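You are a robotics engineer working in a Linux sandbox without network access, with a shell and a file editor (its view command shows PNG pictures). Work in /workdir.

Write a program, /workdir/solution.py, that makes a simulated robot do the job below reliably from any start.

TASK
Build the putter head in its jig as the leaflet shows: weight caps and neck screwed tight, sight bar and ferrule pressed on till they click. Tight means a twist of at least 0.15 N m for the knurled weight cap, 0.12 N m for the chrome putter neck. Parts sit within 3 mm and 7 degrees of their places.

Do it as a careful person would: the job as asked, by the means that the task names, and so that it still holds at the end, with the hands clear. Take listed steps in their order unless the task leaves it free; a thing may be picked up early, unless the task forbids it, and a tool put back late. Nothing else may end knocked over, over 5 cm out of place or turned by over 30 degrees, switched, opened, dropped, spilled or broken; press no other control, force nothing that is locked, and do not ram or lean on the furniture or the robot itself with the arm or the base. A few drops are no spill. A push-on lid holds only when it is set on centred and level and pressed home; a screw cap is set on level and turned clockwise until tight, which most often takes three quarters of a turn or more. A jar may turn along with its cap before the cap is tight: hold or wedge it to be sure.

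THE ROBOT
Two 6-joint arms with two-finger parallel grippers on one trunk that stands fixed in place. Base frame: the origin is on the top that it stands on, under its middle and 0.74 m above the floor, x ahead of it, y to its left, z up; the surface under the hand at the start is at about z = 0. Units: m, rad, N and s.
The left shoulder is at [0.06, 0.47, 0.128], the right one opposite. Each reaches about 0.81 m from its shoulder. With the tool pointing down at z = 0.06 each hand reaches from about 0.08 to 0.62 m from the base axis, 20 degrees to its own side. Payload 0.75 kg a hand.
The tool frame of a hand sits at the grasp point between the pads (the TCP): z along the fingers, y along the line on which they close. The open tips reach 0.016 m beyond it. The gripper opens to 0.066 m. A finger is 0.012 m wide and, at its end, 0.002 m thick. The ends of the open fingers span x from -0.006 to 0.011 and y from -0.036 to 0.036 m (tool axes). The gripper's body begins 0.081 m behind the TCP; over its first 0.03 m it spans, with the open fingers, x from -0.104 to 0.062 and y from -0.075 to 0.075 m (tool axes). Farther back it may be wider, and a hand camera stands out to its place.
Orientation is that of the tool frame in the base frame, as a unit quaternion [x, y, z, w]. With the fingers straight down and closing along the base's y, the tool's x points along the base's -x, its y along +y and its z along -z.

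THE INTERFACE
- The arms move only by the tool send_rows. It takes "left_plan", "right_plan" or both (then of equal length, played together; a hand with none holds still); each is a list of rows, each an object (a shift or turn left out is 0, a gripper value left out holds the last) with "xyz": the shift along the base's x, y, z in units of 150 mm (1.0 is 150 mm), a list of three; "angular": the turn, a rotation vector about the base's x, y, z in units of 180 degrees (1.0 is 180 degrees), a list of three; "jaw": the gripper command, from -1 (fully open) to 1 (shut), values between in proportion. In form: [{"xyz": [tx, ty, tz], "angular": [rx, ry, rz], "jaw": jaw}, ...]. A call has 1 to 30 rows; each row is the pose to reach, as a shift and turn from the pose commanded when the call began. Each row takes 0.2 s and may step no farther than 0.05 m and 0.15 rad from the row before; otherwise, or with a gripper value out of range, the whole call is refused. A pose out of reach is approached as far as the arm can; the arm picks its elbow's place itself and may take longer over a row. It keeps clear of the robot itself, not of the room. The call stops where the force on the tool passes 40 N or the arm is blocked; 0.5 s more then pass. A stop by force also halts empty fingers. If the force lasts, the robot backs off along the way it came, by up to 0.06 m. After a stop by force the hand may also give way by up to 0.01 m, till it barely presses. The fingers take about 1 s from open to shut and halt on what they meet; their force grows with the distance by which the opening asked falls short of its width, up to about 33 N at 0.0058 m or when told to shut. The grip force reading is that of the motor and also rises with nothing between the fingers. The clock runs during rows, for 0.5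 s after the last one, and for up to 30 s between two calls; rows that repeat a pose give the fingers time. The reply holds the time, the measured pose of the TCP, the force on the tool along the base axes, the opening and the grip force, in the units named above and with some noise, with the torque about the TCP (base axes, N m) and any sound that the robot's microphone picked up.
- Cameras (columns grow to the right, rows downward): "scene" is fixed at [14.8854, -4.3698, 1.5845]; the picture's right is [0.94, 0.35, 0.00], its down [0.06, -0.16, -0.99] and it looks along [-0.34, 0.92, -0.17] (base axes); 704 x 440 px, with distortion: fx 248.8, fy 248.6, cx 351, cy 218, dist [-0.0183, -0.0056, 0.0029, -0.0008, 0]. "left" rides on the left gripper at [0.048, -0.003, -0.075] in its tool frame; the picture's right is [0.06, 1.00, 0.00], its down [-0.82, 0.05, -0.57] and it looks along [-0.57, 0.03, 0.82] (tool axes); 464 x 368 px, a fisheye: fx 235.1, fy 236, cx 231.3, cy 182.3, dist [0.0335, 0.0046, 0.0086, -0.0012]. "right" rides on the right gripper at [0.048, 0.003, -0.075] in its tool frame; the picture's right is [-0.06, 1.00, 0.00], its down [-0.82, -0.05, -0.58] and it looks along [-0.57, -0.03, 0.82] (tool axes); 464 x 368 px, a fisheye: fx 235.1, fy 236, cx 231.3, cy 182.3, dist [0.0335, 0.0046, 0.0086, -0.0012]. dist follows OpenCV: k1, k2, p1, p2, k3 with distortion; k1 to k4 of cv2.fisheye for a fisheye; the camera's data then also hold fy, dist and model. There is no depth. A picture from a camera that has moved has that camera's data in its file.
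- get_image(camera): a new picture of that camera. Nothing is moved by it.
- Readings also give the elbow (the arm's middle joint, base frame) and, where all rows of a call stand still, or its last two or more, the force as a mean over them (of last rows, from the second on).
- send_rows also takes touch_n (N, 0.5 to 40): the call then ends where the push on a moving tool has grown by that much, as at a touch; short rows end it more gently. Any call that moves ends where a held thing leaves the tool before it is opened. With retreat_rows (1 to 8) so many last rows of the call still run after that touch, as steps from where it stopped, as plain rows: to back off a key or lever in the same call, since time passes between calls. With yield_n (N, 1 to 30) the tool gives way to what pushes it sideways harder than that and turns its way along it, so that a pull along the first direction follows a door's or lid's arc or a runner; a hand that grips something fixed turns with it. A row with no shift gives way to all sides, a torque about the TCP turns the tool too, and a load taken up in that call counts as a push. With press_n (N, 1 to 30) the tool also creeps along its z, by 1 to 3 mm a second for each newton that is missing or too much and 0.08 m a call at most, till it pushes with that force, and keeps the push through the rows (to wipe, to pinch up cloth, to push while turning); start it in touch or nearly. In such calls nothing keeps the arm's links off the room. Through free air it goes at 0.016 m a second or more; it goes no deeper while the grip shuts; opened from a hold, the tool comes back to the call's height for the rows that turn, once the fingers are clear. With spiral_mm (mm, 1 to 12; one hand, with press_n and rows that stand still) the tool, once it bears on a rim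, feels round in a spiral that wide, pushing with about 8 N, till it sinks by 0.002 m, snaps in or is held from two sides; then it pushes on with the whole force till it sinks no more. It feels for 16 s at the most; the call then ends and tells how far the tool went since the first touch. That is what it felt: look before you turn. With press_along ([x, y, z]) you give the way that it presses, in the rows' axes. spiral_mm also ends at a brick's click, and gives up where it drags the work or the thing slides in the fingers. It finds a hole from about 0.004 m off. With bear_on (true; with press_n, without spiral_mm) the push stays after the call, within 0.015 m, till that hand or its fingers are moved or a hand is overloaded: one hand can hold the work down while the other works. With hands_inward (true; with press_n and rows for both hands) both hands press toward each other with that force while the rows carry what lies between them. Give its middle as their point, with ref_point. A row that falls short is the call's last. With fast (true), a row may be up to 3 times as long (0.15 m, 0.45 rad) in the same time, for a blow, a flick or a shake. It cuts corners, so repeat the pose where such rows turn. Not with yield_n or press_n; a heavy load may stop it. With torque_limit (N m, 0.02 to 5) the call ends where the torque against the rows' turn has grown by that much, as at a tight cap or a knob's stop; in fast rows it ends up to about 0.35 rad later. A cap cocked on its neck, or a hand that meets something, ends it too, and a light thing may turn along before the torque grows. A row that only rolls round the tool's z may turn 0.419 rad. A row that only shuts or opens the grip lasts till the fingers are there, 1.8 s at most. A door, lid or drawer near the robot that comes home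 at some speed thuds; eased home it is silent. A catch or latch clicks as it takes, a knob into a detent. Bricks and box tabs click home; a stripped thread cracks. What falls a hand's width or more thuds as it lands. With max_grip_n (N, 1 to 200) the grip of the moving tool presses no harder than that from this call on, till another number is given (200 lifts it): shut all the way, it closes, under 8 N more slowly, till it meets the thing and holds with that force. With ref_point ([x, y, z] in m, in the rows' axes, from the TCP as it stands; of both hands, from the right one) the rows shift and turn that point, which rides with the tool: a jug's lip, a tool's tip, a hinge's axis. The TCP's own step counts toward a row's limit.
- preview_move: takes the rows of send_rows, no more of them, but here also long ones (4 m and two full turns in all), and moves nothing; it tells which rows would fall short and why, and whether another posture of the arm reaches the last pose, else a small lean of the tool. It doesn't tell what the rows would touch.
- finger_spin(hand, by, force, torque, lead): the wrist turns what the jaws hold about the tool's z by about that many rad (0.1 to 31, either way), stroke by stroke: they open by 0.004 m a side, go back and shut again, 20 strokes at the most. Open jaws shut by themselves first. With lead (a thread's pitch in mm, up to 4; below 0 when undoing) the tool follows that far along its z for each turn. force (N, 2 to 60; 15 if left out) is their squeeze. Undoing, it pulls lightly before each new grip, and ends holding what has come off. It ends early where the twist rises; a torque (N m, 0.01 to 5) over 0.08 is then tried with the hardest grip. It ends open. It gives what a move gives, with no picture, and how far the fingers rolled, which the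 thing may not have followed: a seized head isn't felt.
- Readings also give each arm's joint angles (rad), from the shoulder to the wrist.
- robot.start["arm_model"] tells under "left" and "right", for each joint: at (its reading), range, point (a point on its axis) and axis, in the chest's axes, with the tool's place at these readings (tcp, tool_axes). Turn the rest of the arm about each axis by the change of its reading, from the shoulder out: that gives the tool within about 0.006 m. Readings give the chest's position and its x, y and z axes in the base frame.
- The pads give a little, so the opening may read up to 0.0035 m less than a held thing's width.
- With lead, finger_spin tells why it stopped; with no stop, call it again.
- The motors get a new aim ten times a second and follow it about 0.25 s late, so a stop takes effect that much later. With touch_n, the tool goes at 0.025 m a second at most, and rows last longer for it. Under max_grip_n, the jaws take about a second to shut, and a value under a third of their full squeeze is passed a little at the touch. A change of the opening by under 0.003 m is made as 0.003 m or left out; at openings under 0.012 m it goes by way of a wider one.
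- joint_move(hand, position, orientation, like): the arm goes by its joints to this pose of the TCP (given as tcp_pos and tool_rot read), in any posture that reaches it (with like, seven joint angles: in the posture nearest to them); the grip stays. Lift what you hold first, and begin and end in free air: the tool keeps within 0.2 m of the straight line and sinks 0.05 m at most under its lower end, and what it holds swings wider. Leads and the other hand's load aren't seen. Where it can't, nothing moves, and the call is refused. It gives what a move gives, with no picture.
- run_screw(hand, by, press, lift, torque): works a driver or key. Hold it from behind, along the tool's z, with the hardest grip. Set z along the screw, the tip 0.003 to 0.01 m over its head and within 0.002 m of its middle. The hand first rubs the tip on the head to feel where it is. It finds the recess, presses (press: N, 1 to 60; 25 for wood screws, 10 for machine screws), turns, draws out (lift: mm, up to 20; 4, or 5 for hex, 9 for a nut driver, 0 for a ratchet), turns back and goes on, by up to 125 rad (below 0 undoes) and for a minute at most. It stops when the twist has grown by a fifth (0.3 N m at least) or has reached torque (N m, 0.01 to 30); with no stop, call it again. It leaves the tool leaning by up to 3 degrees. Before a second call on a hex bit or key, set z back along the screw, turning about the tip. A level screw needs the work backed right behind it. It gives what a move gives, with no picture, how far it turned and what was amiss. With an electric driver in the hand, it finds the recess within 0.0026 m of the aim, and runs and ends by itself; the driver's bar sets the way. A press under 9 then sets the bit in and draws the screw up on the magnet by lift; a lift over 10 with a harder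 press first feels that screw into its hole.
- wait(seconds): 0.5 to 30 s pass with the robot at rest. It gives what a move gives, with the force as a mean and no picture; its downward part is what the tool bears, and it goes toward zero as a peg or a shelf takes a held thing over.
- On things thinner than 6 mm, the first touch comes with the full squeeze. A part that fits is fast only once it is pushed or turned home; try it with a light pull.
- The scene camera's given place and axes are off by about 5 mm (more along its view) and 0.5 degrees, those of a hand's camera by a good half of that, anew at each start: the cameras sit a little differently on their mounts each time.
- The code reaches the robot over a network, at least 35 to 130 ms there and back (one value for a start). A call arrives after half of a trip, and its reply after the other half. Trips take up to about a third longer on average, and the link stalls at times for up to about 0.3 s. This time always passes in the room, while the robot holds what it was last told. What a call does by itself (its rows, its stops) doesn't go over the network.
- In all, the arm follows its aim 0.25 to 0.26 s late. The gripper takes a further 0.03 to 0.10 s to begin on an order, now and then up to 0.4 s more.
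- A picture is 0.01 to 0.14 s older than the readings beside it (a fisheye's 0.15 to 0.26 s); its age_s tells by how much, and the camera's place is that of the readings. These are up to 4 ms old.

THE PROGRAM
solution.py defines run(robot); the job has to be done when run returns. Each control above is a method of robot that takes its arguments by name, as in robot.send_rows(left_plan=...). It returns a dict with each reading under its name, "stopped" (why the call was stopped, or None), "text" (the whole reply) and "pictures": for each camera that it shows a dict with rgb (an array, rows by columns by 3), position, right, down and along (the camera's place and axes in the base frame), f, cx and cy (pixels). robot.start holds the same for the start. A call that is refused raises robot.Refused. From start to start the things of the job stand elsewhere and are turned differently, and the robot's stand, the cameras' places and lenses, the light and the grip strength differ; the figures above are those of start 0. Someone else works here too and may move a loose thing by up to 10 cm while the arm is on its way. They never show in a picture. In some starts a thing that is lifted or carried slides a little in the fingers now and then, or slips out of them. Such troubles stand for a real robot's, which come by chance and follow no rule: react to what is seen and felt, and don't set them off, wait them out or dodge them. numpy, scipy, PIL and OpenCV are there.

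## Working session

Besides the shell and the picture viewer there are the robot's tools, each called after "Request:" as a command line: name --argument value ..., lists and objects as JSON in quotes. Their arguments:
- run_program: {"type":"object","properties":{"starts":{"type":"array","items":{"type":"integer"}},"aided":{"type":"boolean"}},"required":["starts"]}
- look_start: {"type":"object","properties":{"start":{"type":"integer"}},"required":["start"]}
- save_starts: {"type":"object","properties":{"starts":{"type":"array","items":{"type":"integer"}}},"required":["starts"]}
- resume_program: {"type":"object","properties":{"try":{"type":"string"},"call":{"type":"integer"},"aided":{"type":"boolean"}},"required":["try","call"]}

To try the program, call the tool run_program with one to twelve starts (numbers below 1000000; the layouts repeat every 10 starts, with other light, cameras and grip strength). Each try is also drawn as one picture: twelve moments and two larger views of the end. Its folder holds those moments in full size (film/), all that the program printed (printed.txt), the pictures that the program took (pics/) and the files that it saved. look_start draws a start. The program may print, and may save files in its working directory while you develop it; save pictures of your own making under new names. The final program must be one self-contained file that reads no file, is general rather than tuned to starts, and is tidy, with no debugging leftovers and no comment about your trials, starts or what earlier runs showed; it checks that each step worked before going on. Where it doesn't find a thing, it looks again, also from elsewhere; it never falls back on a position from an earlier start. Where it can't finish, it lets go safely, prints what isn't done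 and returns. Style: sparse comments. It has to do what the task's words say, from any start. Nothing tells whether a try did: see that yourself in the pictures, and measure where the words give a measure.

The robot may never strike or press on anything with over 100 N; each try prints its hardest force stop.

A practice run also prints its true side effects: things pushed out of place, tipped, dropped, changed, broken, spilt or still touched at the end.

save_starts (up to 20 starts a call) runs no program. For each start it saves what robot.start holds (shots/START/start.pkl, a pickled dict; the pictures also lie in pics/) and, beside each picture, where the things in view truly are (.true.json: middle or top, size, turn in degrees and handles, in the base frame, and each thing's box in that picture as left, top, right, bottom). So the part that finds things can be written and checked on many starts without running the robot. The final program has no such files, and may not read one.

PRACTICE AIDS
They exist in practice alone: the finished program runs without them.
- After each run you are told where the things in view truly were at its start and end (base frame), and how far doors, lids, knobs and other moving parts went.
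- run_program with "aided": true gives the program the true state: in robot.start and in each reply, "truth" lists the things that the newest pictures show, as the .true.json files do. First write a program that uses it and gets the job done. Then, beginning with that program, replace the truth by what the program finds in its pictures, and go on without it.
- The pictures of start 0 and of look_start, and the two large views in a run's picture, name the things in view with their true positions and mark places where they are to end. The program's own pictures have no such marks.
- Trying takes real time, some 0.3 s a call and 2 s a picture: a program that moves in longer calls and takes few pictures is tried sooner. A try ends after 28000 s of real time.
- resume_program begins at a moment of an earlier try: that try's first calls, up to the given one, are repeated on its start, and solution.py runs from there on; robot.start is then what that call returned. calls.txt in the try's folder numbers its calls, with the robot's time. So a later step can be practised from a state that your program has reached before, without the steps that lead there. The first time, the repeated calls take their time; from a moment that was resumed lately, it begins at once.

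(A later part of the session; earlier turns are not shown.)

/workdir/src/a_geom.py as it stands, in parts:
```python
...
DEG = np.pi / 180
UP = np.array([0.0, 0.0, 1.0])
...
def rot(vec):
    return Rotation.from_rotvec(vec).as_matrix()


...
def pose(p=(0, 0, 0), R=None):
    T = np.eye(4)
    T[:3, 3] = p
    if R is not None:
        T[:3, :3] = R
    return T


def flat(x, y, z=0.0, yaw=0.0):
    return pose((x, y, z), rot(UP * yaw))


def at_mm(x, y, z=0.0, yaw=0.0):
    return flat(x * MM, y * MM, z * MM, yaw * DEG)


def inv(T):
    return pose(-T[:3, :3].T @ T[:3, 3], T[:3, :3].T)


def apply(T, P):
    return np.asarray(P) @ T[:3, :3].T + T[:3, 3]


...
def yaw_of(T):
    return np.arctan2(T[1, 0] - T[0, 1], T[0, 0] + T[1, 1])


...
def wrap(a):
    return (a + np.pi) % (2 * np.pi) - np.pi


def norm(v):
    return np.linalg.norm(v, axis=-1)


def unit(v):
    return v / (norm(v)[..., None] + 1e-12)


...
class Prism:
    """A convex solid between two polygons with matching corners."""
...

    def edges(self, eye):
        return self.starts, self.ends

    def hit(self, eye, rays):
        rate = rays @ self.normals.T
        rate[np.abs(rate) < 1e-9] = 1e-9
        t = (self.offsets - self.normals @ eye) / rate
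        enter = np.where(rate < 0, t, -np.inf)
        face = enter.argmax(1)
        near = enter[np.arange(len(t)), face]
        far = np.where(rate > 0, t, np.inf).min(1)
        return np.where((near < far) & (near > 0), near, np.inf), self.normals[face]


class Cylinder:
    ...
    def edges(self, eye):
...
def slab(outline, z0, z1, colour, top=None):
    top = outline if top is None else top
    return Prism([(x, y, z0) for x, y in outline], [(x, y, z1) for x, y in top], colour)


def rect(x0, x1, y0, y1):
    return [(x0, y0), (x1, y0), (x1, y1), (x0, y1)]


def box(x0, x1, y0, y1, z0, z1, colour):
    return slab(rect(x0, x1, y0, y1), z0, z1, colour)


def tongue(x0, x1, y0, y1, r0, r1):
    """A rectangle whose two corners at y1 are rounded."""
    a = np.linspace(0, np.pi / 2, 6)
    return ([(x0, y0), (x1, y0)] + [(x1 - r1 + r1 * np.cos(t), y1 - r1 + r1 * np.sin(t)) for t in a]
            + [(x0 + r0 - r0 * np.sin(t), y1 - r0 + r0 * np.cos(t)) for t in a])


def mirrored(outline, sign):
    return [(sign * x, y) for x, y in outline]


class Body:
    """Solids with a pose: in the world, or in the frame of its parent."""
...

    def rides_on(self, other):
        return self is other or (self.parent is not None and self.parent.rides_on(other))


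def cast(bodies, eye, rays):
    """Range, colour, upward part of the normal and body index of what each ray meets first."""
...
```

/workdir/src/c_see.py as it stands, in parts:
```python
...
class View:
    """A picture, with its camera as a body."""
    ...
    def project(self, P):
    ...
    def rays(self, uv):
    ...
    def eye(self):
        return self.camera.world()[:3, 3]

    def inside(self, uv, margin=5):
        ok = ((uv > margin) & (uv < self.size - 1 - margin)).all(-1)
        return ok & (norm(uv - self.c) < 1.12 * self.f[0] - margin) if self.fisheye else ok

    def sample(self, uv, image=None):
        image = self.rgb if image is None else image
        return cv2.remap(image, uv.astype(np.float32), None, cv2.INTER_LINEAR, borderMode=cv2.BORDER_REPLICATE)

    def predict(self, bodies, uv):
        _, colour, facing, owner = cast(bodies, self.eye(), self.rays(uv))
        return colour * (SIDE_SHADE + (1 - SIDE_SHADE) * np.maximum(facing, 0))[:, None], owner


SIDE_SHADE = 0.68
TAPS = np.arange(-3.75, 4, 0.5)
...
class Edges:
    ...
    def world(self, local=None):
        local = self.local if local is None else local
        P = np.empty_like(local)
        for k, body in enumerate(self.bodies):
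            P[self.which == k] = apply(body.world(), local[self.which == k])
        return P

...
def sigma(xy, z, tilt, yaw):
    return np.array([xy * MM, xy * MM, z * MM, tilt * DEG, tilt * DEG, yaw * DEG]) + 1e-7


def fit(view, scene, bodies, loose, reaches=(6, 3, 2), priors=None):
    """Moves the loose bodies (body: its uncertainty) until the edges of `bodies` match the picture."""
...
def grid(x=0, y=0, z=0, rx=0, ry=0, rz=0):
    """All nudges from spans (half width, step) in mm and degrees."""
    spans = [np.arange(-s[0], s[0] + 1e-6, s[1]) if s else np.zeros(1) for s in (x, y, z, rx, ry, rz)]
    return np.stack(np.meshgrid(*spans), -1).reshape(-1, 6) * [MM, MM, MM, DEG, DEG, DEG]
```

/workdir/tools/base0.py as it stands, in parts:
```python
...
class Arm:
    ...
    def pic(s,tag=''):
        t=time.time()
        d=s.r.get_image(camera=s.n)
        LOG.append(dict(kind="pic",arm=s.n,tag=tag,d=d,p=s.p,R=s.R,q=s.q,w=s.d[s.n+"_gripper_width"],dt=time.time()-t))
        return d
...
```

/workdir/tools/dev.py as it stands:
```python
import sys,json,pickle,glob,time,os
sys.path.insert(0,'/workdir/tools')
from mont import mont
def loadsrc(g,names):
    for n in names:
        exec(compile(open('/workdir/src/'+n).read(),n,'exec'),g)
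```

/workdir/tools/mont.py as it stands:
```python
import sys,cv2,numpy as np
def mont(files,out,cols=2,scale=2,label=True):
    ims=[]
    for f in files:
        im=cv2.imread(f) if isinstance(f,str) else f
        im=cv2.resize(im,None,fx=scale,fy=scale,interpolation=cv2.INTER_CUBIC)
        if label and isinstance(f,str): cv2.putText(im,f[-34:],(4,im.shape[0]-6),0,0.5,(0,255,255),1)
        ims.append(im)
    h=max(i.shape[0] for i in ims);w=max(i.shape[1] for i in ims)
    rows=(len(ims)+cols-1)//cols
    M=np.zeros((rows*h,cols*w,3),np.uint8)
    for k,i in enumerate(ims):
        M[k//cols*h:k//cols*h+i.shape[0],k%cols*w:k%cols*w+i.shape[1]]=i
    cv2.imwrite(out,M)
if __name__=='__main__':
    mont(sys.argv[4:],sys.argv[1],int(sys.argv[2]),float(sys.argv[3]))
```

View /workdir/view/a.png

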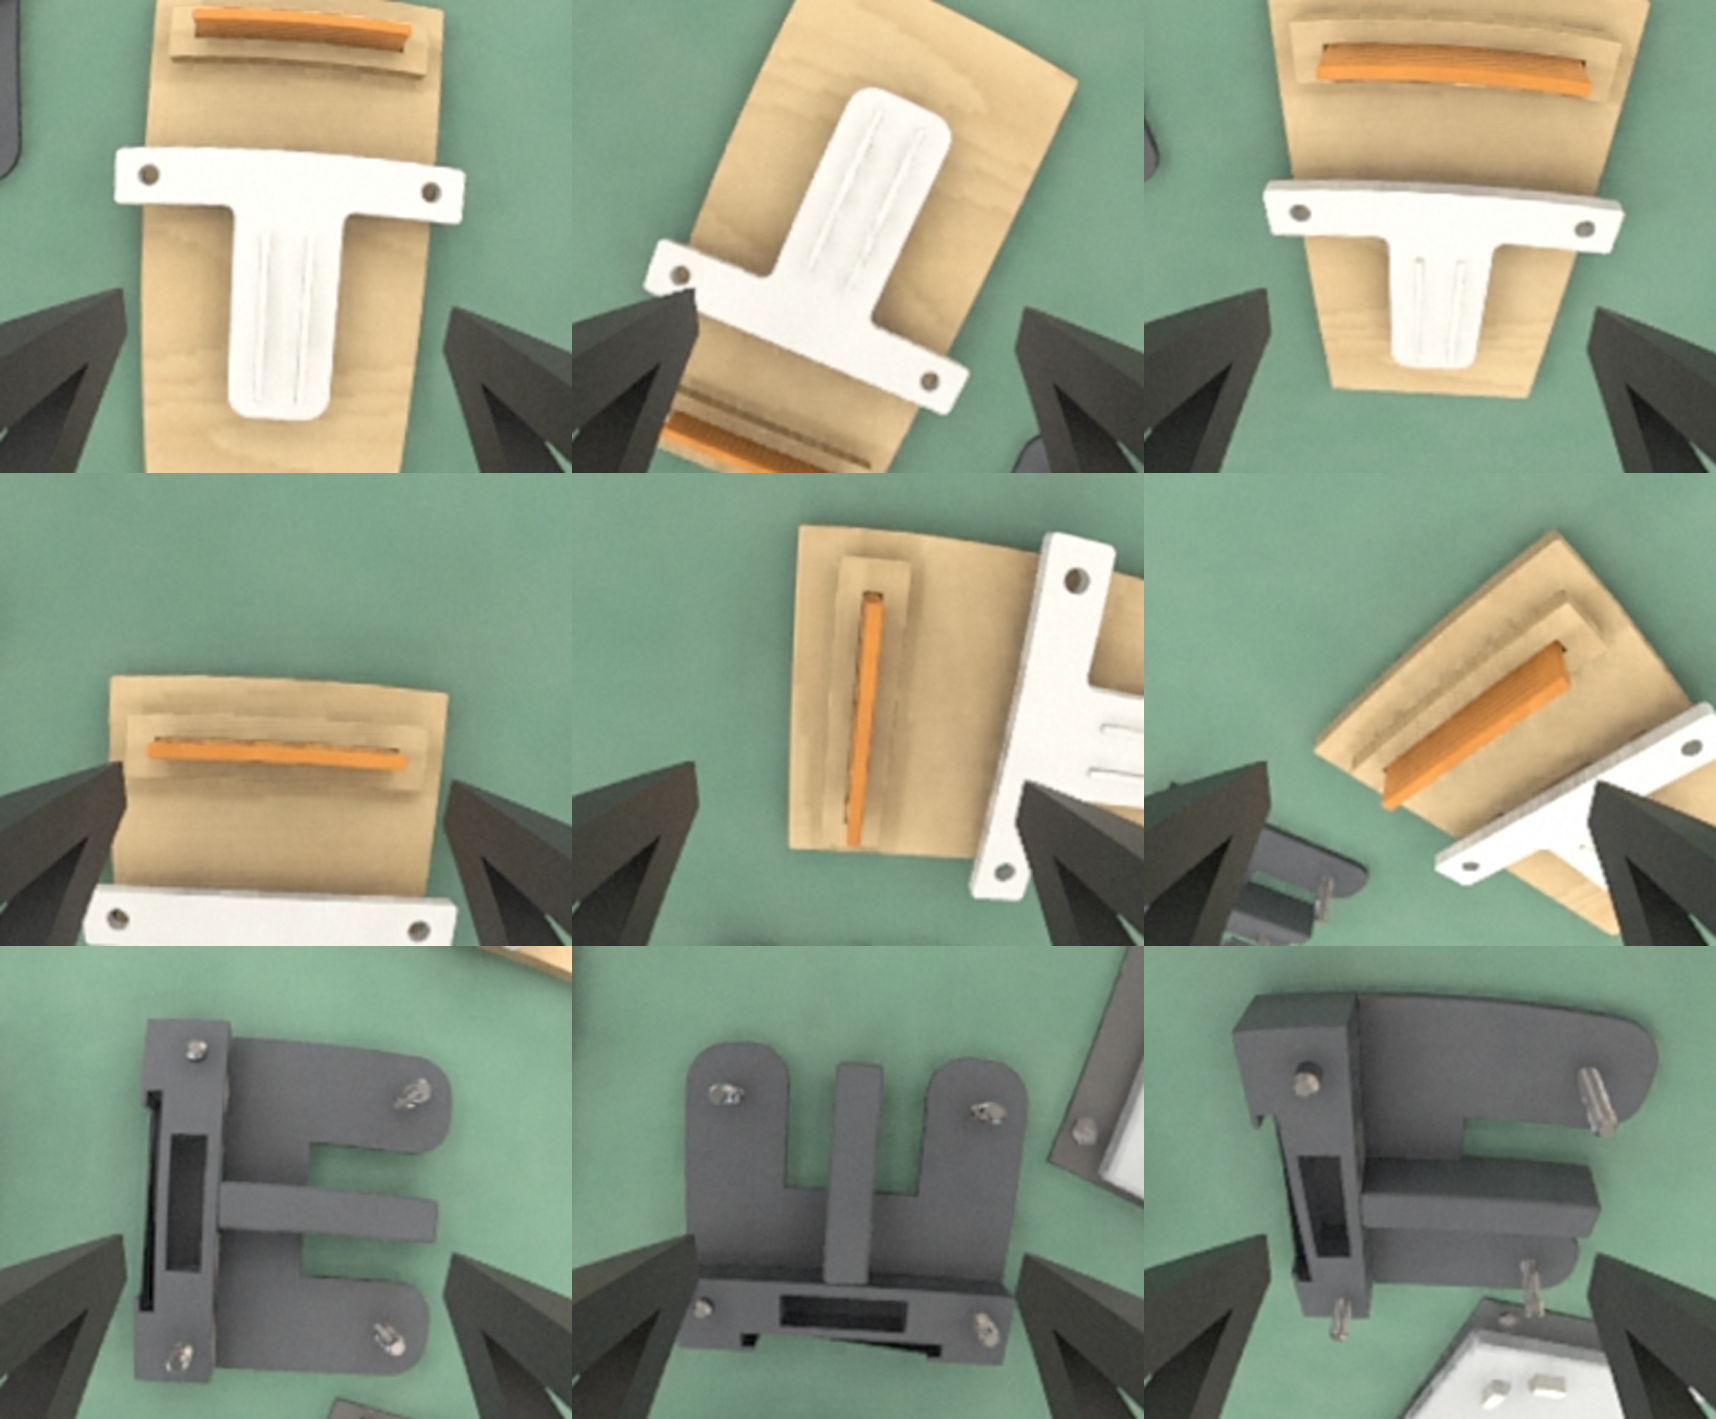

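```bash
cd /workdir && cat > src/b_models.py <<'E'


# ---------------------------------------------------------------- the kit (mm; +y is the putter's rear)

TABLE, WOOD, STEEL, BASE = (88, 130, 105), (210, 175, 122), (198, 204, 211), (74, 73, 73)
NYLON, WHITE, BLACK, HOLE = (245, 245, 236), (250, 250, 244), (66, 66, 72), (26, 26, 30)
BLUE, ORANGE, RED, DARK_RED = (52, 110, 205), (238, 128, 48), (205, 45, 45), (105, 14, 18)
BRASS, GREY, FINGER, JET = (138, 106, 40), (122, 120, 120), (40, 43, 42), (30, 28, 28)
MIRROR = (-1, -1, -1)
VAGUE = ("leaflet", "knuckle", "palm")

JIG_TOP, BAR_TOP, WING_TOP, PLATE_THICK = 14.0, 20.0, 4.0, 5.0
STUD_X, STUD_Y, STUD_TOP = 39.0, 32.0, 27.0
PIN_X, PIN_Y, PIN_TOP, NECK_STUD_TOP = 45.0, -34.0, 26.0, 35.0
POCKET_Y, SLOT_Y = -34.6, -45.4
NECK_SHOULDER, NECK_TOP = 42.0, 62.0


def jig_solids():
    solids = [box(-98, 98, -77, 77, 0, 4.7, BASE), box(-80, 80, -75, 75, 4.7, JIG_TOP, STEEL)]
    blocks = [(rect(37, 53, -54.8, -45.2), rect(37, 53, -54.8, -48.5)), (rect(31, 47, 55.2, 64.8), rect(31, 47, 58.5, 64.8))]
    blocks += [(rect(56.2, 65.8, y - 8, y + 8), rect(59.5, 65.8, y - 8, y + 8)) for y in (-30, 25)]
    for s in (1, -1):
        for foot, top in blocks:
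            foot, top = mirrored(foot, s), mirrored(top, s)
            solids += [slab(foot, JIG_TOP, 19.8, NYLON), slab(foot, 19.8, 23.8, NYLON, top)]
        solids.append(Cylinder(s * 14.5, 35, 3.7, JIG_TOP, 20.2, NYLON))
    return solids


def frame_solids():
    slot, pocket = (SLOT_Y - 2.3, SLOT_Y + 2.3), (POCKET_Y - 5.5, POCKET_Y + 5.5)
    solids = [box(-33.6, 33.6, slot[1], pocket[0], 0, BAR_TOP, BLACK), box(-33.6, 33.6, pocket[1], -25, 0, BAR_TOP, BLACK),
              box(-33.6, 33.6, -50, slot[1], 0, 2, BLACK), box(-21.5, 21.5, -25, 3, 0, WING_TOP, BLACK),
              box(-6.8, 6.8, -25, 42.8, 0, BAR_TOP - 0.5, BLACK), box(-20.5, 20.5, *pocket, 0, BAR_TOP - 0.3, HOLE)]
    for s in (1, -1):
        solids += [slab(mirrored(outline, s), 0, BAR_TOP, BLACK) for outline in (
            rect(33.6, 56, -50, -25), rect(29.6, 33.6, -50, slot[0]), rect(20.5, 33.6, *pocket))]
        solids += [slab(mirrored(tongue(21.5, 56, -25, 50, 13.5, 13.5), s), 0, WING_TOP, BLACK),
                   Cylinder(s * STUD_X, STUD_Y, 2.6, WING_TOP, STUD_TOP, GREY),
                   Cylinder(s * PIN_X, PIN_Y, 2.6, BAR_TOP, NECK_STUD_TOP if s > 0 else PIN_TOP, GREY)]
    return solids


def plate_solids():
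    solids = [box(-56, 56, -9, 9, 0, PLATE_THICK, WHITE), slab(tongue(-17, 17, 9, 79, 8, 8), 0, PLATE_THICK, WHITE)]
    for s in (1, -1):
        solids += [Cylinder(s * PIN_X, 0, 3.4, 1, PLATE_THICK + 0.05, (110, 100, 85)),
                   box(s * 7 - 1.6, s * 7 + 1.6, 17, 73, PLATE_THICK, 8.4, WHITE)]
    return solids


def ring_solids(colour):
    return [Cylinder(0, 0, 13, 0, 8, colour)]


def cap_solids():
    return [Cylinder(0, 0, 12, 0, 10, MIRROR), Cylinder(0, 0, 12.02, 10, 10.3, GREY)]


def neck_solids():
    return [Cylinder(0, 0, 8.6, 0, 12, MIRROR), Cylinder(0, 0, 7, 12, NECK_SHOULDER - 0.3, MIRROR),
            Cylinder(0, 0, 7.02, NECK_SHOULDER - 0.3, NECK_SHOULDER, GREY),
            Cylinder(0, 0, 4.2, NECK_SHOULDER, NECK_TOP - 0.3, MIRROR), Cylinder(0, 0, 4.22, NECK_TOP - 0.3, NECK_TOP, GREY)]


def finger_solids(s):
    def section(x0, x1, y0, y1, z):
        return [(x, s * y, z) for x, y in rect(x0, x1, y0, y1)]
    finger = [Prism(section(-2.2, 7.7, 0, 1.7, 16.15), section(-18.8, 17, 4.5, 21.4, -30), FINGER)]
    knuckle = [Prism(section(-27, 16, 4, 28, -30), section(-45, 16, 8, 50, -72), FINGER),
               box(10, 27.5, *sorted((6 * s, 30 * s)), -66, -41, FINGER)]
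    return finger, knuckle


class Kit:
    """Everything on the table, each part where the kit holds it."""

    def __init__(self):
        self.jig = Body("jig", jig_solids())
        self.frame = Body("frame", frame_solids())
        self.board = Body("peg board", [box(-115, 115, -87.5, 87.5, 0, 8, WOOD)])
        self.rest = Body("plate rest", [box(-50, 50, -95, 95, 0, 8, WOOD), box(-42.4, 42.4, -84, -66, 8, 16, WOOD)])
        self.leaflet = Body("leaflet", [slab(rect(-210, 210, -97, 97), 0, 265, WHITE, rect(-210, 210, -13, 13))])

        def on_board(name, solids, x, y, yaw=0):
            return Body(name, solids, at_mm(x, y, 8, yaw), self.board)
        self.brass = [on_board("brass ring", ring_solids(BRASS), x, -57.5) for x in (-30, -90)]
        self.red = [on_board("red ring", ring_solids(DARK_RED), x, -57.5) for x in (90, 30)]
        self.caps = [on_board("weight cap", cap_solids(), x, 2.5) for x in (-90, -30)]
        self.neck = on_board("neck", neck_solids(), 30, 2.5)
        self.ferrule = on_board("ferrule", [Cylinder(0, 0, 7, 0, 15, JET)], 90, 2.5)
        self.damper = on_board("damper", [box(-20, 20, -5, 5, 0, 14, BLUE)], -55, 62.5)
        self.bar = on_board("sight bar", [box(-5, 5, -27, 27, 0, 10, RED), box(-1.2, 1.2, -26, 26, 9, 10.1, WHITE)], 50, 62.5, 90)
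        self.insert = Body("face insert", [box(-33, 33, -2, 2, 0, 23, ORANGE)], at_mm(0, -75, 8), self.rest)
        self.plate = Body("crown plate", plate_solids(), at_mm(0, -25, 16), self.rest)
        self.stands = [self.jig, self.frame, self.board, self.rest]
        self.bodies = self.stands + [*self.brass, *self.red, *self.caps, self.neck, self.ferrule, self.damper, self.bar,
                                     self.insert, self.plate]

    def family(self, body):
        return [b for b in self.bodies if b.rides_on(body)]
E
python3 - <<'E'
import re
s=open('/workdir/src/c_see.py').read()
s=s.replace('''        _, colour, facing, owner = cast(bodies, self.eye(), self.rays(uv))
        return colour * (SIDE_SHADE + (1 - SIDE_SHADE) * np.maximum(facing, 0))[:, None], owner
''','''        rays = self.rays(uv)
        _, colour, facing, owner = cast(bodies, self.eye(), rays)
        colour *= (SIDE_SHADE + (1 - SIDE_SHADE) * np.maximum(facing, 0))[:, None]
        for k in np.unique(owner[colour[:, 0] < 0]):
            shiny = (colour[:, 0] < 0) & (owner == k)
            behind = cast(bodies[:k] + bodies[k + 1:], self.eye(), rays[shiny])[1]
            colour[shiny] = MIRROR_SHADE * np.where(behind < 0, GREY, behind)
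        return colour, owner
''').replace('SIDE_SHADE = 0.68','SIDE_SHADE, MIRROR_SHADE = 0.68, 0.85')
open('/workdir/src/c_see.py','w').write(s)
s=open('/workdir/src/a_geom.py').read()
s=s.replace('''    def edges(self, eye):
        return self.starts, self.ends
''','''    def edges(self, eye):
        return self.starts, self.ends

    def distance(self, P):
        return (P @ self.normals.T - self.offsets).max(-1)
''').replace('''    def hit(self, eye, rays):
        e = eye - self.centre
''','''    def distance(self, P):
        e = P - self.centre
        return np.maximum(norm(e[..., :2]) - self.r, np.abs(e[..., 2]) - self.half)

    def hit(self, eye, rays):
        e = eye - self.centre
''').replace('''    def rides_on(self, other):''','''    def distance(self, P):
        local = apply(inv(self.world()), P)
        return np.min([s.distance(local) for s in self.solids], axis=0)

    def rides_on(self, other):''')
open('/workdir/src/a_geom.py','w').write(s)
E
cat > src/d_find.py <<'E'


# ---------------------------------------------------------------- finding things anywhere

def tones(rgb):
    """Brightness and two hues, scaled so that 1 is a telling difference."""
    r, g, b = np.moveaxis(np.log(np.asarray(rgb, np.float32) + 20), -1, 0)
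    return np.stack([(r + g + b) / 3 / 0.4, (r - g) / 0.16, (b - g) / 0.2], -1)


class Plan:
    """A picture redrawn as seen from straight above, true to scale at one height."""

    def __init__(self, view, hiders, centre, half, step, z=0.0):
        self.view, self.step, self.z = view, step, z
        self.corner = np.asarray(centre[:2]) - half
        n = np.round(2 * np.broadcast_to(half, 2) / step).astype(int)
        x, y = np.meshgrid(self.corner[0] + step * np.arange(n[0]), self.corner[1] + step * np.arange(n[1]))
        P = np.stack([x, y, np.full_like(x, z)], -1)
        uv = view.project(P)
        ahead = unit(P - view.eye()) @ view.camera.world()[:3, 2]
        self.seen = view.inside(uv, 2) & (ahead > (0.2 if view.fisheye else 0.5))
        self.seen[self.seen] = cast(hiders, view.eye(), unit(P[self.seen] - view.eye()))[3] < 0
        blur = max(0.5, 0.4 * step * view.f[0] / max(view.eye()[2] - z, 0.05))
        self.tones = tones(view.sample(uv, cv2.GaussianBlur(view.rgb, (0, 0), blur)) / view.gain)

    def like(self, colour):
        return (np.exp(-0.5 * ((self.tones - tones(colour)) ** 2).sum(-1)) * self.seen).astype(np.float32)

    def green(self):
        bright, red, blue = np.moveaxis(self.tones - tones(TABLE), -1, 0)
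        return self.seen & (np.abs(red) < 1.2) & (np.abs(blue) < 1.2) & (np.abs(bright) < 1.5)

    def pick(self, image, P):
        uv = ((P[..., :2] - self.corner) / self.step).astype(np.float32)
        return cv2.remap(image.astype(np.float32), uv, None, cv2.INTER_LINEAR)


def stencil(bodies, step):
    """Masks by colour of some bodies seen from above, about the first one's origin; None is their surround."""
    origin = bodies[0].world()[:3, 3] * [1, 1, 0]
    reach = max(norm(apply(b.world(), np.vstack(s.edges(UP)))[:, :2] - origin[:2]).max() for b in bodies for s in b.solids)
    rim = max(2, round(0.15 * reach / step))
    n = int(reach / step) + rim + 1
    x, y = np.meshgrid(*2 * [np.arange(-n, n + 1) * step])
    _, colour, _, owner = cast(bodies, origin + 3 * UP, unit(np.c_[x.ravel(), y.ravel(), np.full(x.size, -3.0)]))
    body = (owner >= 0).reshape(x.shape)
    masks = {None: (cv2.dilate(body.astype(np.uint8), np.ones((2 * rim + 1,) * 2)) > 0) & ~body}
    for c in np.unique(colour[(owner >= 0) & (colour[:, 0] > 0)], axis=0):
        mask = (colour == c).all(1).reshape(x.shape) & body
        if mask.sum() > 0.015 * body.sum():
            masks[tuple(c)] = mask
    return {c: m.astype(np.float32) / m.sum() ** 0.5 for c, m in masks.items()}


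def sightings(plan, bodies, turns, count):
    """The likeliest poses of the first body, turned about the vertical and slid from where it is."""
    masks = stencil(bodies, plan.step)
    maps = {c: plan.like(c) for c in masks if c}
    main = max(maps, key=lambda c: masks[c].sum())
    maps[None] = plan.seen * (1 - np.clip(2 * maps[main], 0, 1))
    size = len(masks[None])
    scores = []
    for turn in turns:
        M = cv2.getRotationMatrix2D((size // 2, size // 2), -turn / DEG, 1)
        shares = {c: cv2.filter2D(maps[c] + 0.3 * ~plan.seen, -1, cv2.warpAffine(m, M, m.shape), borderType=0) / m.sum()
                  for c, m in masks.items()}
        scores.append(sum(masks[c].sum() * np.log(np.maximum(share, 0) + 0.1) for c, share in shares.items()))
    scores, home, found = np.array(scores), bodies[0].world(), []
    for _ in range(count):
        k, row, col = np.unravel_index(scores.argmax(), scores.shape)
        found.append(pose(np.r_[plan.corner + plan.step * np.array([col, row]), home[2, 3]], rot(UP * turns[k]) @ home[:3, :3]))
        near = size // 5 + 1
        scores[np.abs(wrap(turns - turns[k])) < 0.6, max(0, row - near):row + near, max(0, col - near):col + near] = -np.inf
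    return found


def leaflet_pose(plans):
    """Where a tent of the leaflet's size best covers the paper seen on the green table."""
    maps = []
    for plan in plans:
        green = cv2.morphologyEx(plan.green().astype(np.uint8), cv2.MORPH_OPEN, np.ones((5, 5)))
        if green.sum() < 500:
            continue
        table = cv2.fillConvexPoly(np.zeros_like(green), cv2.convexHull(cv2.findNonZero(green)), 1)
        bright, red, blue = np.moveaxis(plan.tones - tones((190, 186, 175)), -1, 0)
        paper = plan.seen & (table > 0) & (bright > -1.8) & (np.abs(red) < 0.9) & (np.abs(blue) < 0.9)
        maps.append((plan, cv2.GaussianBlur(paper - 1.5 * plan.green(), (0, 0), 1.5)))

    def scores(places, n):
        u, v = (a.ravel() for a in np.meshgrid((np.arange(2 * n) + 0.5) / n - 1, (np.arange(n) + 0.5) / n))
        P = np.vstack([np.c_[0.21 * u, s * 0.097 * (1 - v), 0.265 * v] for s in (1, -1)]
                      + [np.c_[0 * u + s * 0.21, 0.097 * u * (1 - v), 0.265 * v] for s in (1, -1)])
        area = np.vstack([np.outer(0 * u + 0.42, [0, s * 0.265, 0.097]) for s in (1, -1)]
                         + [np.outer(0.194 * (1 - v), [s * 0.265, 0, 0]) for s in (1, -1)]) / len(u)
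        turn = rot(UP * places[:, 2:]).transpose(0, 2, 1)
        P, area = P @ turn + np.c_[places[:, :2], 0 * places[:, 0]][:, None], area @ turn
        total = 0
        for plan, image in maps:
            to = P - plan.view.eye()
            ground = plan.view.eye() + to * (plan.view.eye()[2] / np.maximum(-to[..., 2:], 1e-3))
            total = total + (plan.pick(image, ground) * np.maximum(-(area * to).sum(-1), 0) / norm(to) ** 3).sum(1)
        return total

    if not maps:
        return None, 0.0
    best = np.array([0.35, 0.0, 0.0])
    for n, spans in ((4, ((400, 25), (550, 50), (90, 10))), (8, ((40, 8), (64, 16), (10, 2.5))), (14, ((9, 3), (16, 4), (3, 1)))):
        places = best + grid(x=spans[0], y=spans[1], rz=spans[2])[:, [0, 1, 5]]
        score = np.concatenate([scores(chunk, n) for chunk in np.array_split(places, len(places) // 500 + 1)])
        best = places[score.argmax()]
    return flat(best[0], best[1], 0, best[2]), score.max()
E
cat > tools/tfind.py <<'E'
import sys;sys.path.insert(0,'/workdir/tools')
from dev import *
loadsrc(globals(),['a_geom.py','b_models.py','c_see.py','d_find.py','../tools/ba.py'])
np.set_printoptions(suppress=True,linewidth=170,precision=2)
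NAMES={'frame':'black putter frame','peg board':'wooden peg board','plate rest':'wooden plate rest','leaflet':'leaflet'}
ims=[]
for s in [int(a) for a in sys.argv[1:]] or sorted(int(x) for x in os.listdir('/workdir/shots'))[1:]:
    d=pickle.load(open(f'/workdir/shots/{s}/start.pkl','rb'));pic=d['pictures']['scene']
    tr={t['name']:t for t in json.load(open(f'/workdir/shots/{s}/pics/000_scene.true.json'))['things']}
    v=View(pic,Body('cam',[],pose(pic['position'],np.c_[pic['right'],pic['down'],pic['along']])))
    kit=Kit();t0=time.time();out=[]
    plan=Plan(v,[],(0.3,0),np.array([0.42,0.7]),0.004,0.01)
    for b in kit.stands:
        fam=kit.family(b);res=[]
        for T in sightings(plan,fam,np.arange(0,360,7.5)*DEG,4):
            b.T=T;q=fit(v,fam,fam,{b:sigma(6,3,0.3,5)},(4,2));w=sum(x[1] for x in q.values())
            res.append((sum(x[0]*x[1] for x in q.values())/(w+10),b.T))
        k=int(np.argmax([r[0] for r in res]));b.T=res[k][1]
        t=tr.get(NAMES.get(b.name))
        e=np.r_[(b.T[:2,3]-t['centre'][:2])*1e3,wrap(yaw_of(b.T)-t['yaw']*DEG)/DEG].round() if t else np.r_[b.T[:2,3]*1e3,yaw_of(b.T)/DEG].round()
        out.append(f"{b.name[-5:]} {e.astype(int)} {' '.join('%d'%(100*r[0]) for r in res)}")
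    t1=time.time()
    T,sc=leaflet_pose([Plan(v,kit.bodies,(0.45,0),np.array([0.6,0.8]),0.005)]);t=tr['leaflet']
    print(s,' | '.join(out),'| leaf',np.r_[(T[:2,3]-t['centre'][:2])*1e3,wrap(2*(yaw_of(T)-t['yaw']*DEG))/2/DEG].round().astype(int),round(sc,2),round(t1-t0,1),round(time.time()-t1,1))
E
python3 tools/tfind.py
```

```text
1 jig [ 285 -123  -90] 86 70 35 25 | frame [5 7 0] 66 13 15 13 | board [7 6 0] 85 46 20 9 |  rest [3 8 0] 86 34 9 9 | leaf [ 8 11  0] 0.07 2.2 0.2
2 jig [ 220 -130  -90] 67 86 23 22 | frame [-11   0   0] 69 15 15 15 | board [-10  -1   0] 83 44 19 7 |  rest [-12   0   0] 83 29 8 6 | leaf [-9  2  0] 0.09 2.2 0.2
3 jig [ 277 -134  -90] 64 88 23 22 | frame [-3 -4  0] 74 14 14 10 | board [-4 -4  0] 83 40 19 36 |  rest [-3 -5  0] 82 35 9 8 | leaf [-4 -3  1] 0.09 2.1 0.2
4 jig [ 280 -121  -90] 84 68 26 24 | frame [ 2 10  0] 67 13 10 13 | board [1 8 0] 83 46 33 7 |  rest [-2 10  0] 79 33 7 7 | leaf [ 6 10 -1] 0.06 2.2 0.2
5 jig [ 284 -133  -90] 69 88 26 26 | frame [ 5 -3  0] 64 10 15 11 | board [ 4 -5  0] 84 46 35 21 |  rest [ 5 -3  0] 88 29 9 7 | leaf [11 -5  0] 0.09 2.2 0.2
6 jig [ 282 -131  -90] 85 51 37 37 | frame [ 2 -2  0] 57 16 19 11 | board [2 0 0] 81 39 19 32 |  rest [ 3 -3  0] 86 32 9 7 | leaf [0 1 0] 0.08 2.2 0.2
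7 jig [ 287 -123  -90] 74 88 25 38 | frame [6 8 1] 71 17 14 17 | board [7 7 0] 83 50 20 7 |  rest [4 8 0] 85 33 8 7 | leaf [10 10  0] 0.08 2.2 0.2
8 jig [ 284 -127  -90] 87 66 24 35 | frame [5 3 0] 73 11 14 13 | board [2 2 0] 82 46 21 6 |  rest [4 3 0] 78 44 8 8 | leaf [ 3  3 -1] 0.09 2.2 0.2
9 jig [ 281 -123  -89] 83 61 33 34 | frame [-2  6  0] 65 13 12 11 | board [4 8 0] 83 39 17 5 |  rest [-4  7  1] 82 34 7 9 | leaf [ 7 10  1] 0.08 2.2 0.2
10 jig [ 385 -118   90] 69 86 32 32 | frame [14  2  0] 75 23 15 12 | board [13  2  0] 84 45 23 31 |  rest [15  2  0] 81 32 8 8 | leaf [-24 -14   1] 0.07 2.2 0.2
11 jig [ 285 -125  -90] 81 65 34 16 | frame [5 5 1] 63 14 3 13 | board [7 5 0] 80 45 18 6 |  rest [2 5 0] 75 40 6 8 | leaf [7 9 0] 0.07 2.2 0.2
12 jig [ 238 -130  -91] 84 67 23 34 | frame [10  1  0] 62 13 13 17 | board [6 0 0] 82 44 20 7 |  rest [ 8  0 -1] 79 25 7 6 | leaf [10  2 -1] 0.09 2.2 0.2
13 jig [ 275 -129  -91] 86 50 38 37 | frame [-5 -1  0] 71 12 10 9 | board [ -8   3 179] 20 40 30 18 |  rest [ 1 -1  0] 84 36 8 8 | leaf [-10   3  -1] 0.06 2.1 0.2
14 jig [ 289 -130  -90] 84 49 20 19 | frame [ 9 -1  0] 68 15 12 15 | board [10  0  0] 81 37 32 6 |  rest [10 -2  0] 77 37 7 7 | leaf [10 -2  1] 0.09 2.2 0.2
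15 jig [ 276 -129  -91] 67 88 24 24 | frame [-4  3 -1] 67 11 14 15 | board [-6  0  0] 84 46 34 20 |  rest [-2  2  0] 89 30 9 8 | leaf [ 0 -1  0] 0.09 2.2 0.2
16 jig [ 275 -129  -90] 54 86 22 21 | frame [-5  1  0] 64 16 15 12 | board [-4  2  0] 77 38 32 17 |  rest [-6  0  0] 82 32 7 6 | leaf [-8  5  1] 0.08 2.2 0.2
17 jig [ 289 -122  -89] 74 87 28 26 | frame [9 9 1] 69 19 13 15 | board [11  7  0] 82 44 20 33 |  rest [4 9 1] 82 33 7 7 | leaf [23 10  0] 0.08 2.2 0.2
18 jig [ 284 -127  -90] 69 88 29 36 | frame [8 5 0] 66 11 11 12 | board [4 1 0] 81 43 24 6 |  rest [2 4 1] 77 35 7 6 | leaf [18  3  1] 0.07 2.2 0.2
19 jig [ 280 -122  -90] 84 89 36 51 | frame [ 0 10  0] 64 18 16 13 | board [0 7 0] 84 64 24 4 |  rest [ 1 11  0] 88 35 9 7 | leaf [12  6  0] 0.08 2.2 0.2
20 jig [ 364 -124   90] 51 83 31 32 | frame [-13   0   0] 74 14 21 15 | board [-13 -10  -1] 24 21 7 10 |  rest [-8  1  0] 80 31 10 8 | leaf [-28 -18   8] 0.06 2.2 0.2
21 jig [ 284 -124  -91] 69 88 34 35 | frame [8 7 0] 68 14 17 9 | board [ 2  4 -1] 82 53 20 5 |  rest [7 9 0] 85 34 7 8 | leaf [ 9  5 -1] 0.07 2.2 0.2
30 jig [ 377 -130   90] 74 87 38 37 | frame [  4 -10  -1] 77 22 15 16 | board [  8 -11  -1] 82 52 3 25 |  rest [  5 -12   0] 78 31 11 7 | leaf [-32 -24   3] 0.06 2.1 0.2
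31 jig [ 283 -128  -90] 66 89 22 22 | frame [2 1 0] 67 11 19 12 | board [2 2 0] 81 39 18 7 |  rest [3 2 0] 84 28 7 9 | leaf [-2  5  0] 0.07 2.2 0.2
```

```bash
cd /workdir && cat > /tmp/t2.py <<'E'
import sys;sys.path.insert(0,'/workdir/tools')
from dev import *
loadsrc(globals(),['a_geom.py','b_models.py','c_see.py','d_find.py','../tools/ba.py'])
ims=[]
for s in (13,20,10,30):
    d=pickle.load(open(f'/workdir/shots/{s}/start.pkl','rb'));pic=d['pictures']['scene']
    tr={t['name']:t for t in json.load(open(f'/workdir/shots/{s}/pics/000_scene.true.json'))['things']}
    v=View(pic,Body('cam',[],pose(pic['position'],np.c_[pic['right'],pic['down'],pic['along']])))
    kit=Kit();t=tr['leaflet'];print(t)
    im=cv2.resize(pic['rgb'][...,::-1],None,fx=1.4,fy=1.4)
    kit.leaflet.T=flat(*t['centre'][:2],0,t['yaw']*DEG)
    for a,b in zip(*kit.leaflet.solids[0].edges(0)):
        p=(v.project(apply(kit.leaflet.T,np.array([a,b])))*1.4).astype(int);cv2.line(im,tuple(p[0]),tuple(p[1]),(0,0,255),1)
    ims.append(im)
mont(ims,'/workdir/view/a.png',2,1)
E
python3 /tmp/t2.py
```

```text
{'name': 'leaflet', 'centre': [0.55, -0.131, 0.133], 'size': [0.42, 0.193, 0.265], 'yaw': -96.0, 'tilt': 0, 'foot_top_z': [0.0, 0.265], 'box': [281, 16, 470, 147]}
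{'name': 'leaflet', 'centre': [0.166, -0.152, 0.133], 'size': [0.42, 0.193, 0.265], 'yaw': 92.0, 'tilt': 0, 'foot_top_z': [0.0, 0.265], 'box': [208, 201, 477, 408]}
{'name': 'leaflet', 'centre': [0.166, -0.152, 0.133], 'size': [0.42, 0.193, 0.265], 'yaw': 92.0, 'tilt': 0, 'foot_top_z': [0.0, 0.265], 'box': [269, 234, 544, 370]}
{'name': 'leaflet', 'centre': [0.166, -0.152, 0.133], 'size': [0.42, 0.193, 0.265], 'yaw': 92.0, 'tilt': 0, 'foot_top_z': [0.0, 0.265], 'box': [214, 175, 486, 371]}
```

View /workdir/view/a.png

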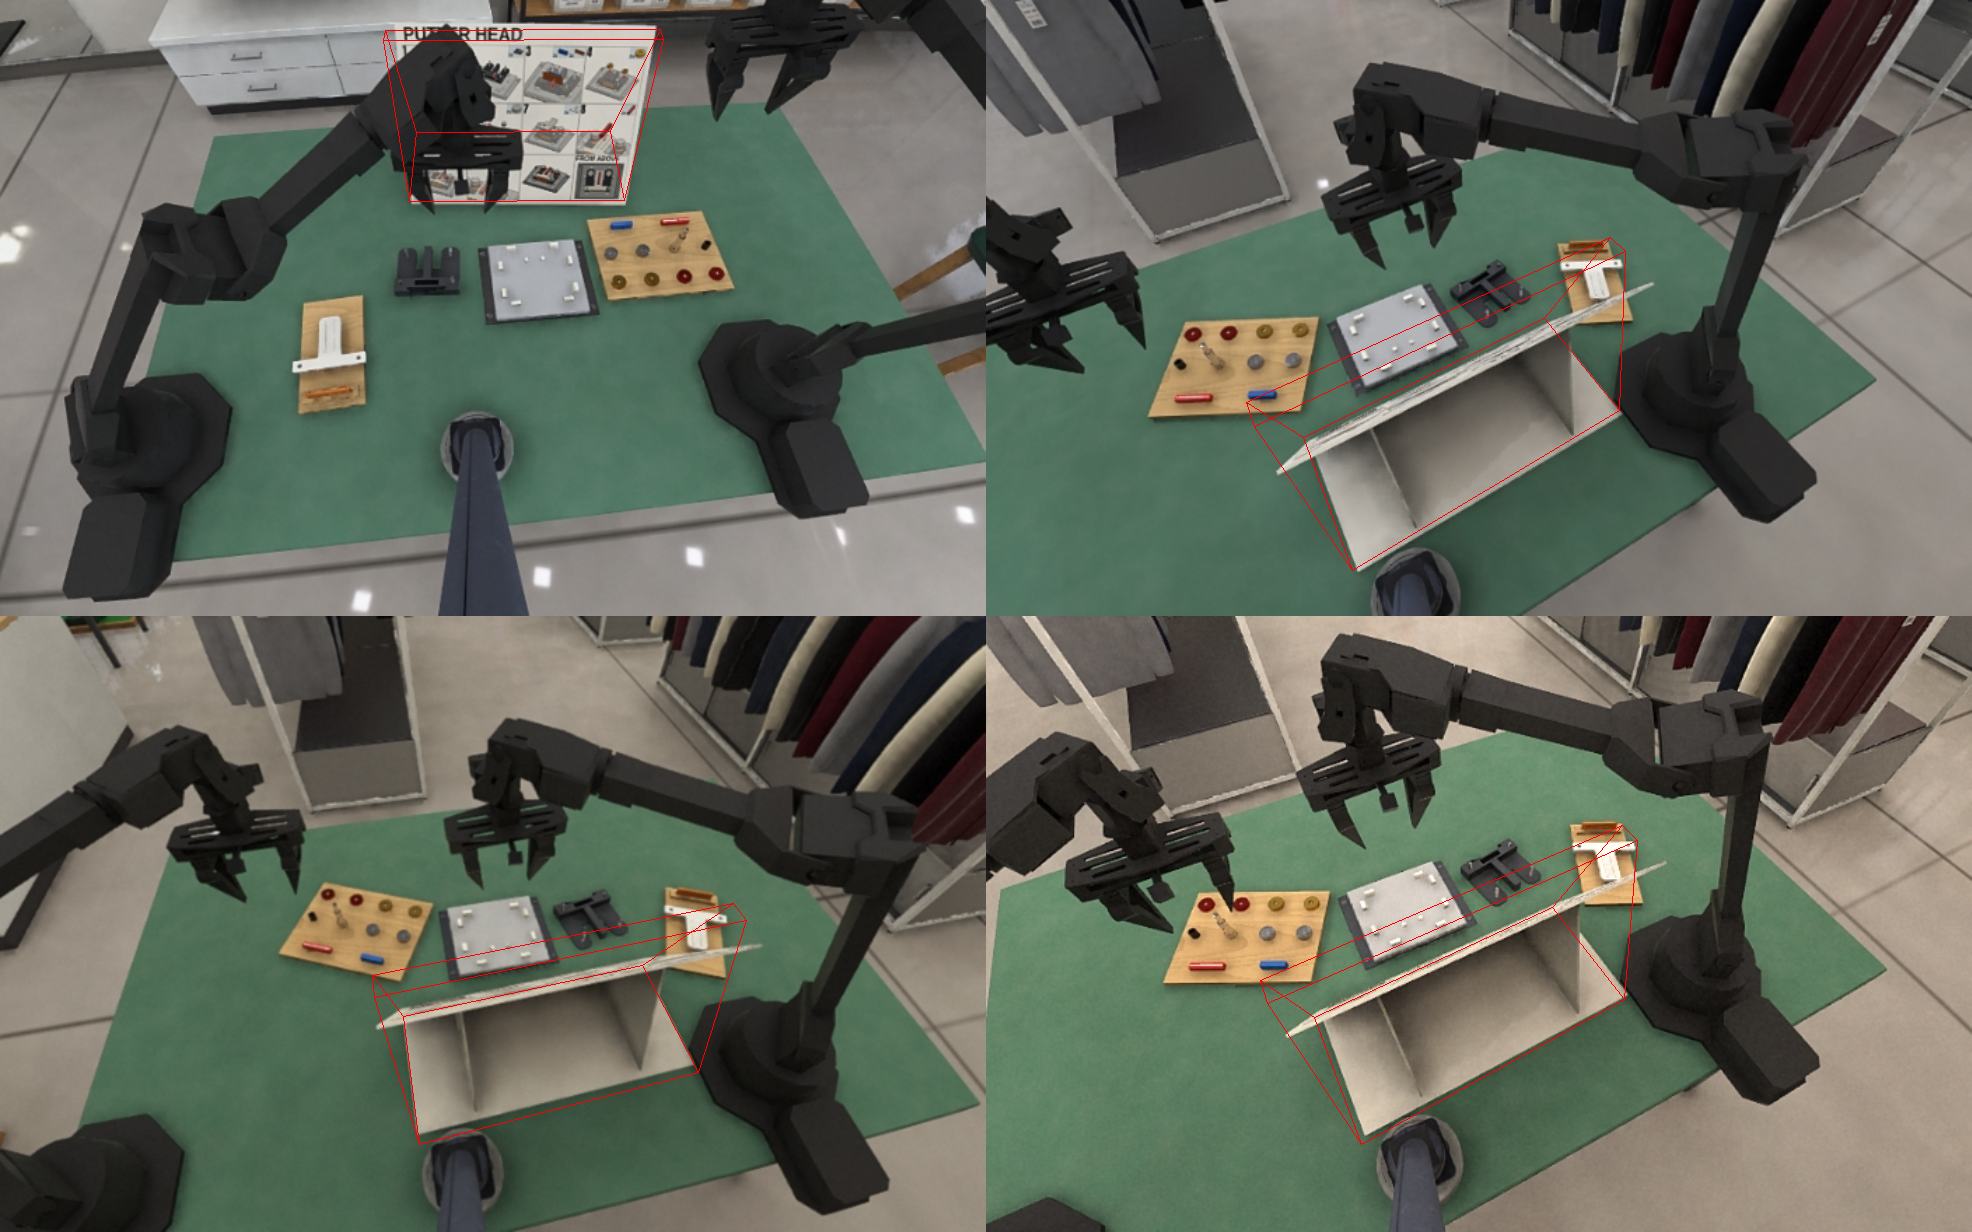

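```bash
cd /workdir && python3 - <<'E'
s=open('src/b_models.py').read()
s=s.replace("rect(-210, 210, -13, 13))])","rect(-210, 210, 43, 47))])")
open('src/b_models.py','w').write(s)
s=open('src/d_find.py').read()
s=s.replace('''def leaflet_pose(plans):
    """Where a tent of the leaflet's size best covers the paper seen on the green table."""''','''def leaflet_pose(plans, work):
    """Where a tent of the leaflet's size, facing the work, best covers the paper seen on the green table."""''')
s=s.replace('''        P = np.vstack([np.c_[0.21 * u, s * 0.097 * (1 - v), 0.265 * v] for s in (1, -1)]
                      + [np.c_[0 * u + s * 0.21, 0.097 * u * (1 - v), 0.265 * v] for s in (1, -1)])
        area = np.vstack([np.outer(0 * u + 0.42, [0, s * 0.265, 0.097]) for s in (1, -1)]
''','''        P = np.vstack([np.c_[0.21 * u, s * 0.097 * (1 - v), 0 * v] for s in (1, -1)]
                      + [np.c_[0 * u + s * 0.21, 0.097 * u * (1 - v), 0 * v] for s in (1, -1)])
        P += np.outer(np.tile(v, 4), [0, 0.045, 0.265])
        area = np.vstack([np.outer(0 * u + 0.42, [0, s * 0.265, 0.097 - s * 0.045]) for s in (1, -1)]
''')
s=s.replace('''[:, [0, 1, 5]]
''','''[:, [0, 1, 5]]
        behind = np.sin(places[:, 2]) * (work[0] - places[:, 0]) < np.cos(places[:, 2]) * (work[1] - places[:, 1])
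        places[behind, 2] += np.pi
''')
open('src/d_find.py','w').write(s)
s=open('tools/tfind.py').read()
s=s.replace("0.005)]);t=","0.005)],kit.jig.T[:2,3]);t=").replace("wrap(2*(yaw_of(T)-t['yaw']*DEG))/2/DEG","wrap((yaw_of(T)-t['yaw']*DEG))/DEG").replace("(4,2));w=","(7,4,2));w=")
open('tools/tfind.py','w').write(s)
E
python3 tools/tfind.py
```

```text
1 jig [ 285 -123  -90] 87 69 35 34 | frame [5 7 0] 66 12 17 15 | board [7 6 0] 84 46 21 10 |  rest [3 8 0] 86 35 9 10 | leaf [10  7 -1] 0.07 2.3 0.2
2 jig [ 220 -130  -90] 67 86 35 35 | frame [-11   0   0] 69 15 13 16 | board [-10  -1   0] 83 44 20 7 |  rest [-12   0   0] 83 29 7 6 | leaf [-11   2  -1] 0.09 2.3 0.2
3 jig [ 277 -134  -90] 64 87 34 34 | frame [-3 -4  0] 75 15 13 11 | board [-4 -4  0] 83 43 20 36 |  rest [-2 -5  0] 82 36 10 8 | leaf [-5 -3 -1] 0.09 2.3 0.2
4 jig [ 280 -121  -90] 84 68 37 35 | frame [ 2 10  0] 66 16 13 12 | board [1 8 0] 83 46 33 6 |  rest [-2 10  0] 79 33 7 7 | leaf [ 7 10  0] 0.06 2.3 0.2
5 jig [ 284 -133  -90] 69 87 34 33 | frame [ 5 -3  0] 63 12 14 11 | board [ 4 -5  0] 84 46 35 20 |  rest [ 5 -3  0] 88 29 9 7 | leaf [11 -9  0] 0.09 2.3 0.2
6 jig [ 283 -131  -90] 85 51 37 33 | frame [ 2 -2  0] 57 19 17 10 | board [2 0 0] 82 39 19 33 |  rest [ 3 -3  0] 86 32 9 7 | leaf [-1  1 -2] 0.08 2.3 0.2
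7 jig [ 287 -123  -90] 73 87 37 38 | frame [6 8 1] 71 17 14 17 | board [7 7 0] 83 50 20 8 |  rest [4 8 0] 85 35 8 9 | leaf [ 9 10 -3] 0.08 2.3 0.2
8 jig [ 284 -127  -90] 86 65 34 35 | frame [5 3 0] 72 11 19 13 | board [2 2 0] 82 46 21 7 |  rest [4 3 0] 78 44 8 8 | leaf [ 2  3 -1] 0.09 2.3 0.2
9 jig [ 281 -123  -89] 84 61 32 33 | frame [-2  6  0] 65 16 14 11 | board [4 8 0] 83 39 18 5 |  rest [-4  7  1] 82 32 6 10 | leaf [ 0 10  1] 0.08 2.4 0.2
10 jig [ 385 -118   90] 69 85 36 32 | frame [14  2  0] 81 25 18 9 | board [13  2  0] 83 44 23 31 |  rest [15  2  0] 81 31 8 8 | leaf [ 15 -10   0] 0.1 2.3 0.3
11 jig [ 285 -125  -90] 82 66 34 22 | frame [5 5 1] 64 17 3 11 | board [7 5 0] 79 45 18 7 |  rest [2 5 0] 75 40 7 8 | leaf [11  5 -1] 0.07 2.3 0.2
12 jig [ 238 -130  -91] 84 67 23 34 | frame [10  1  0] 62 13 14 15 | board [6 0 0] 82 44 20 8 |  rest [ 8 -1 -1] 80 28 7 6 | leaf [ 6 -2 -2] 0.08 2.3 0.2
13 jig [ 276 -129  -91] 85 51 38 35 | frame [-4 -1 -1] 74 12 12 14 | board [-9  3  0] 58 40 30 21 |  rest [ 1 -1  0] 82 35 8 8 | leaf [-7  1 -1] 0.06 2.2 0.2
14 jig [ 290 -130  -90] 83 50 33 33 | frame [ 8 -1  0] 66 14 13 17 | board [10  0  0] 81 38 32 6 |  rest [10 -2  0] 77 36 8 7 | leaf [12 -2 -1] 0.09 2.3 0.2
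15 jig [ 276 -129  -91] 66 88 25 24 | frame [-4  3 -1] 69 13 13 16 | board [-6  0  0] 84 46 34 20 |  rest [-2  2  0] 88 30 9 8 | leaf [-2 -5 -1] 0.09 2.3 0.2
16 jig [ 276 -129  -90] 53 85 34 33 | frame [-5  1  0] 69 18 13 13 | board [-4  2  0] 77 38 32 17 |  rest [-6  0  0] 82 32 8 7 | leaf [-9  5  2] 0.08 2.3 0.2
17 jig [ 289 -122  -89] 73 87 37 36 | frame [9 9 1] 70 18 14 18 | board [11  7  0] 82 44 20 33 |  rest [4 9 0] 82 33 7 8 | leaf [19 10 -2] 0.08 2.3 0.2
18 jig [ 284 -127  -90] 69 87 28 36 | frame [8 5 0] 66 12 11 13 | board [4 1 0] 81 43 24 7 |  rest [2 4 1] 77 36 7 8 | leaf [18 -5 -2] 0.07 2.4 0.2
19 jig [ 280 -122  -90] 84 88 48 48 | frame [ 0 10  0] 64 15 14 12 | board [0 7 0] 84 64 25 6 |  rest [ 1 11  0] 88 33 9 7 | leaf [2 8 0] 0.08 2.3 0.2
20 jig [ 364 -124   90] 52 83 31 31 | frame [-11  -1  -1] 77 16 21 17 | board [-5 -6 -1] 80 27 7 10 |  rest [-8  1  0] 81 31 9 9 | leaf [ -5 -22  -1] 0.09 2.3 0.2
21 jig [ 284 -124  -91] 70 89 33 35 | frame [8 7 0] 68 18 17 10 | board [ 2  4 -1] 82 53 20 5 |  rest [7 9 0] 85 34 8 10 | leaf [13  1 -2] 0.07 2.3 0.2
30 jig [ 377 -130   89] 73 87 39 38 | frame [  4 -10  -1] 79 25 16 17 | board [  8 -11  -1] 81 51 4 25 |  rest [  5 -12   0] 79 32 11 9 | leaf [  6 -22   0] 0.09 2.2 0.2
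31 jig [ 283 -128  -90] 65 89 36 35 | frame [2 1 0] 63 9 15 12 | board [2 2 0] 81 39 19 7 |  rest [3 2 0] 83 31 7 9 | leaf [ 0  1 -2] 0.07 2.3 0.2
```

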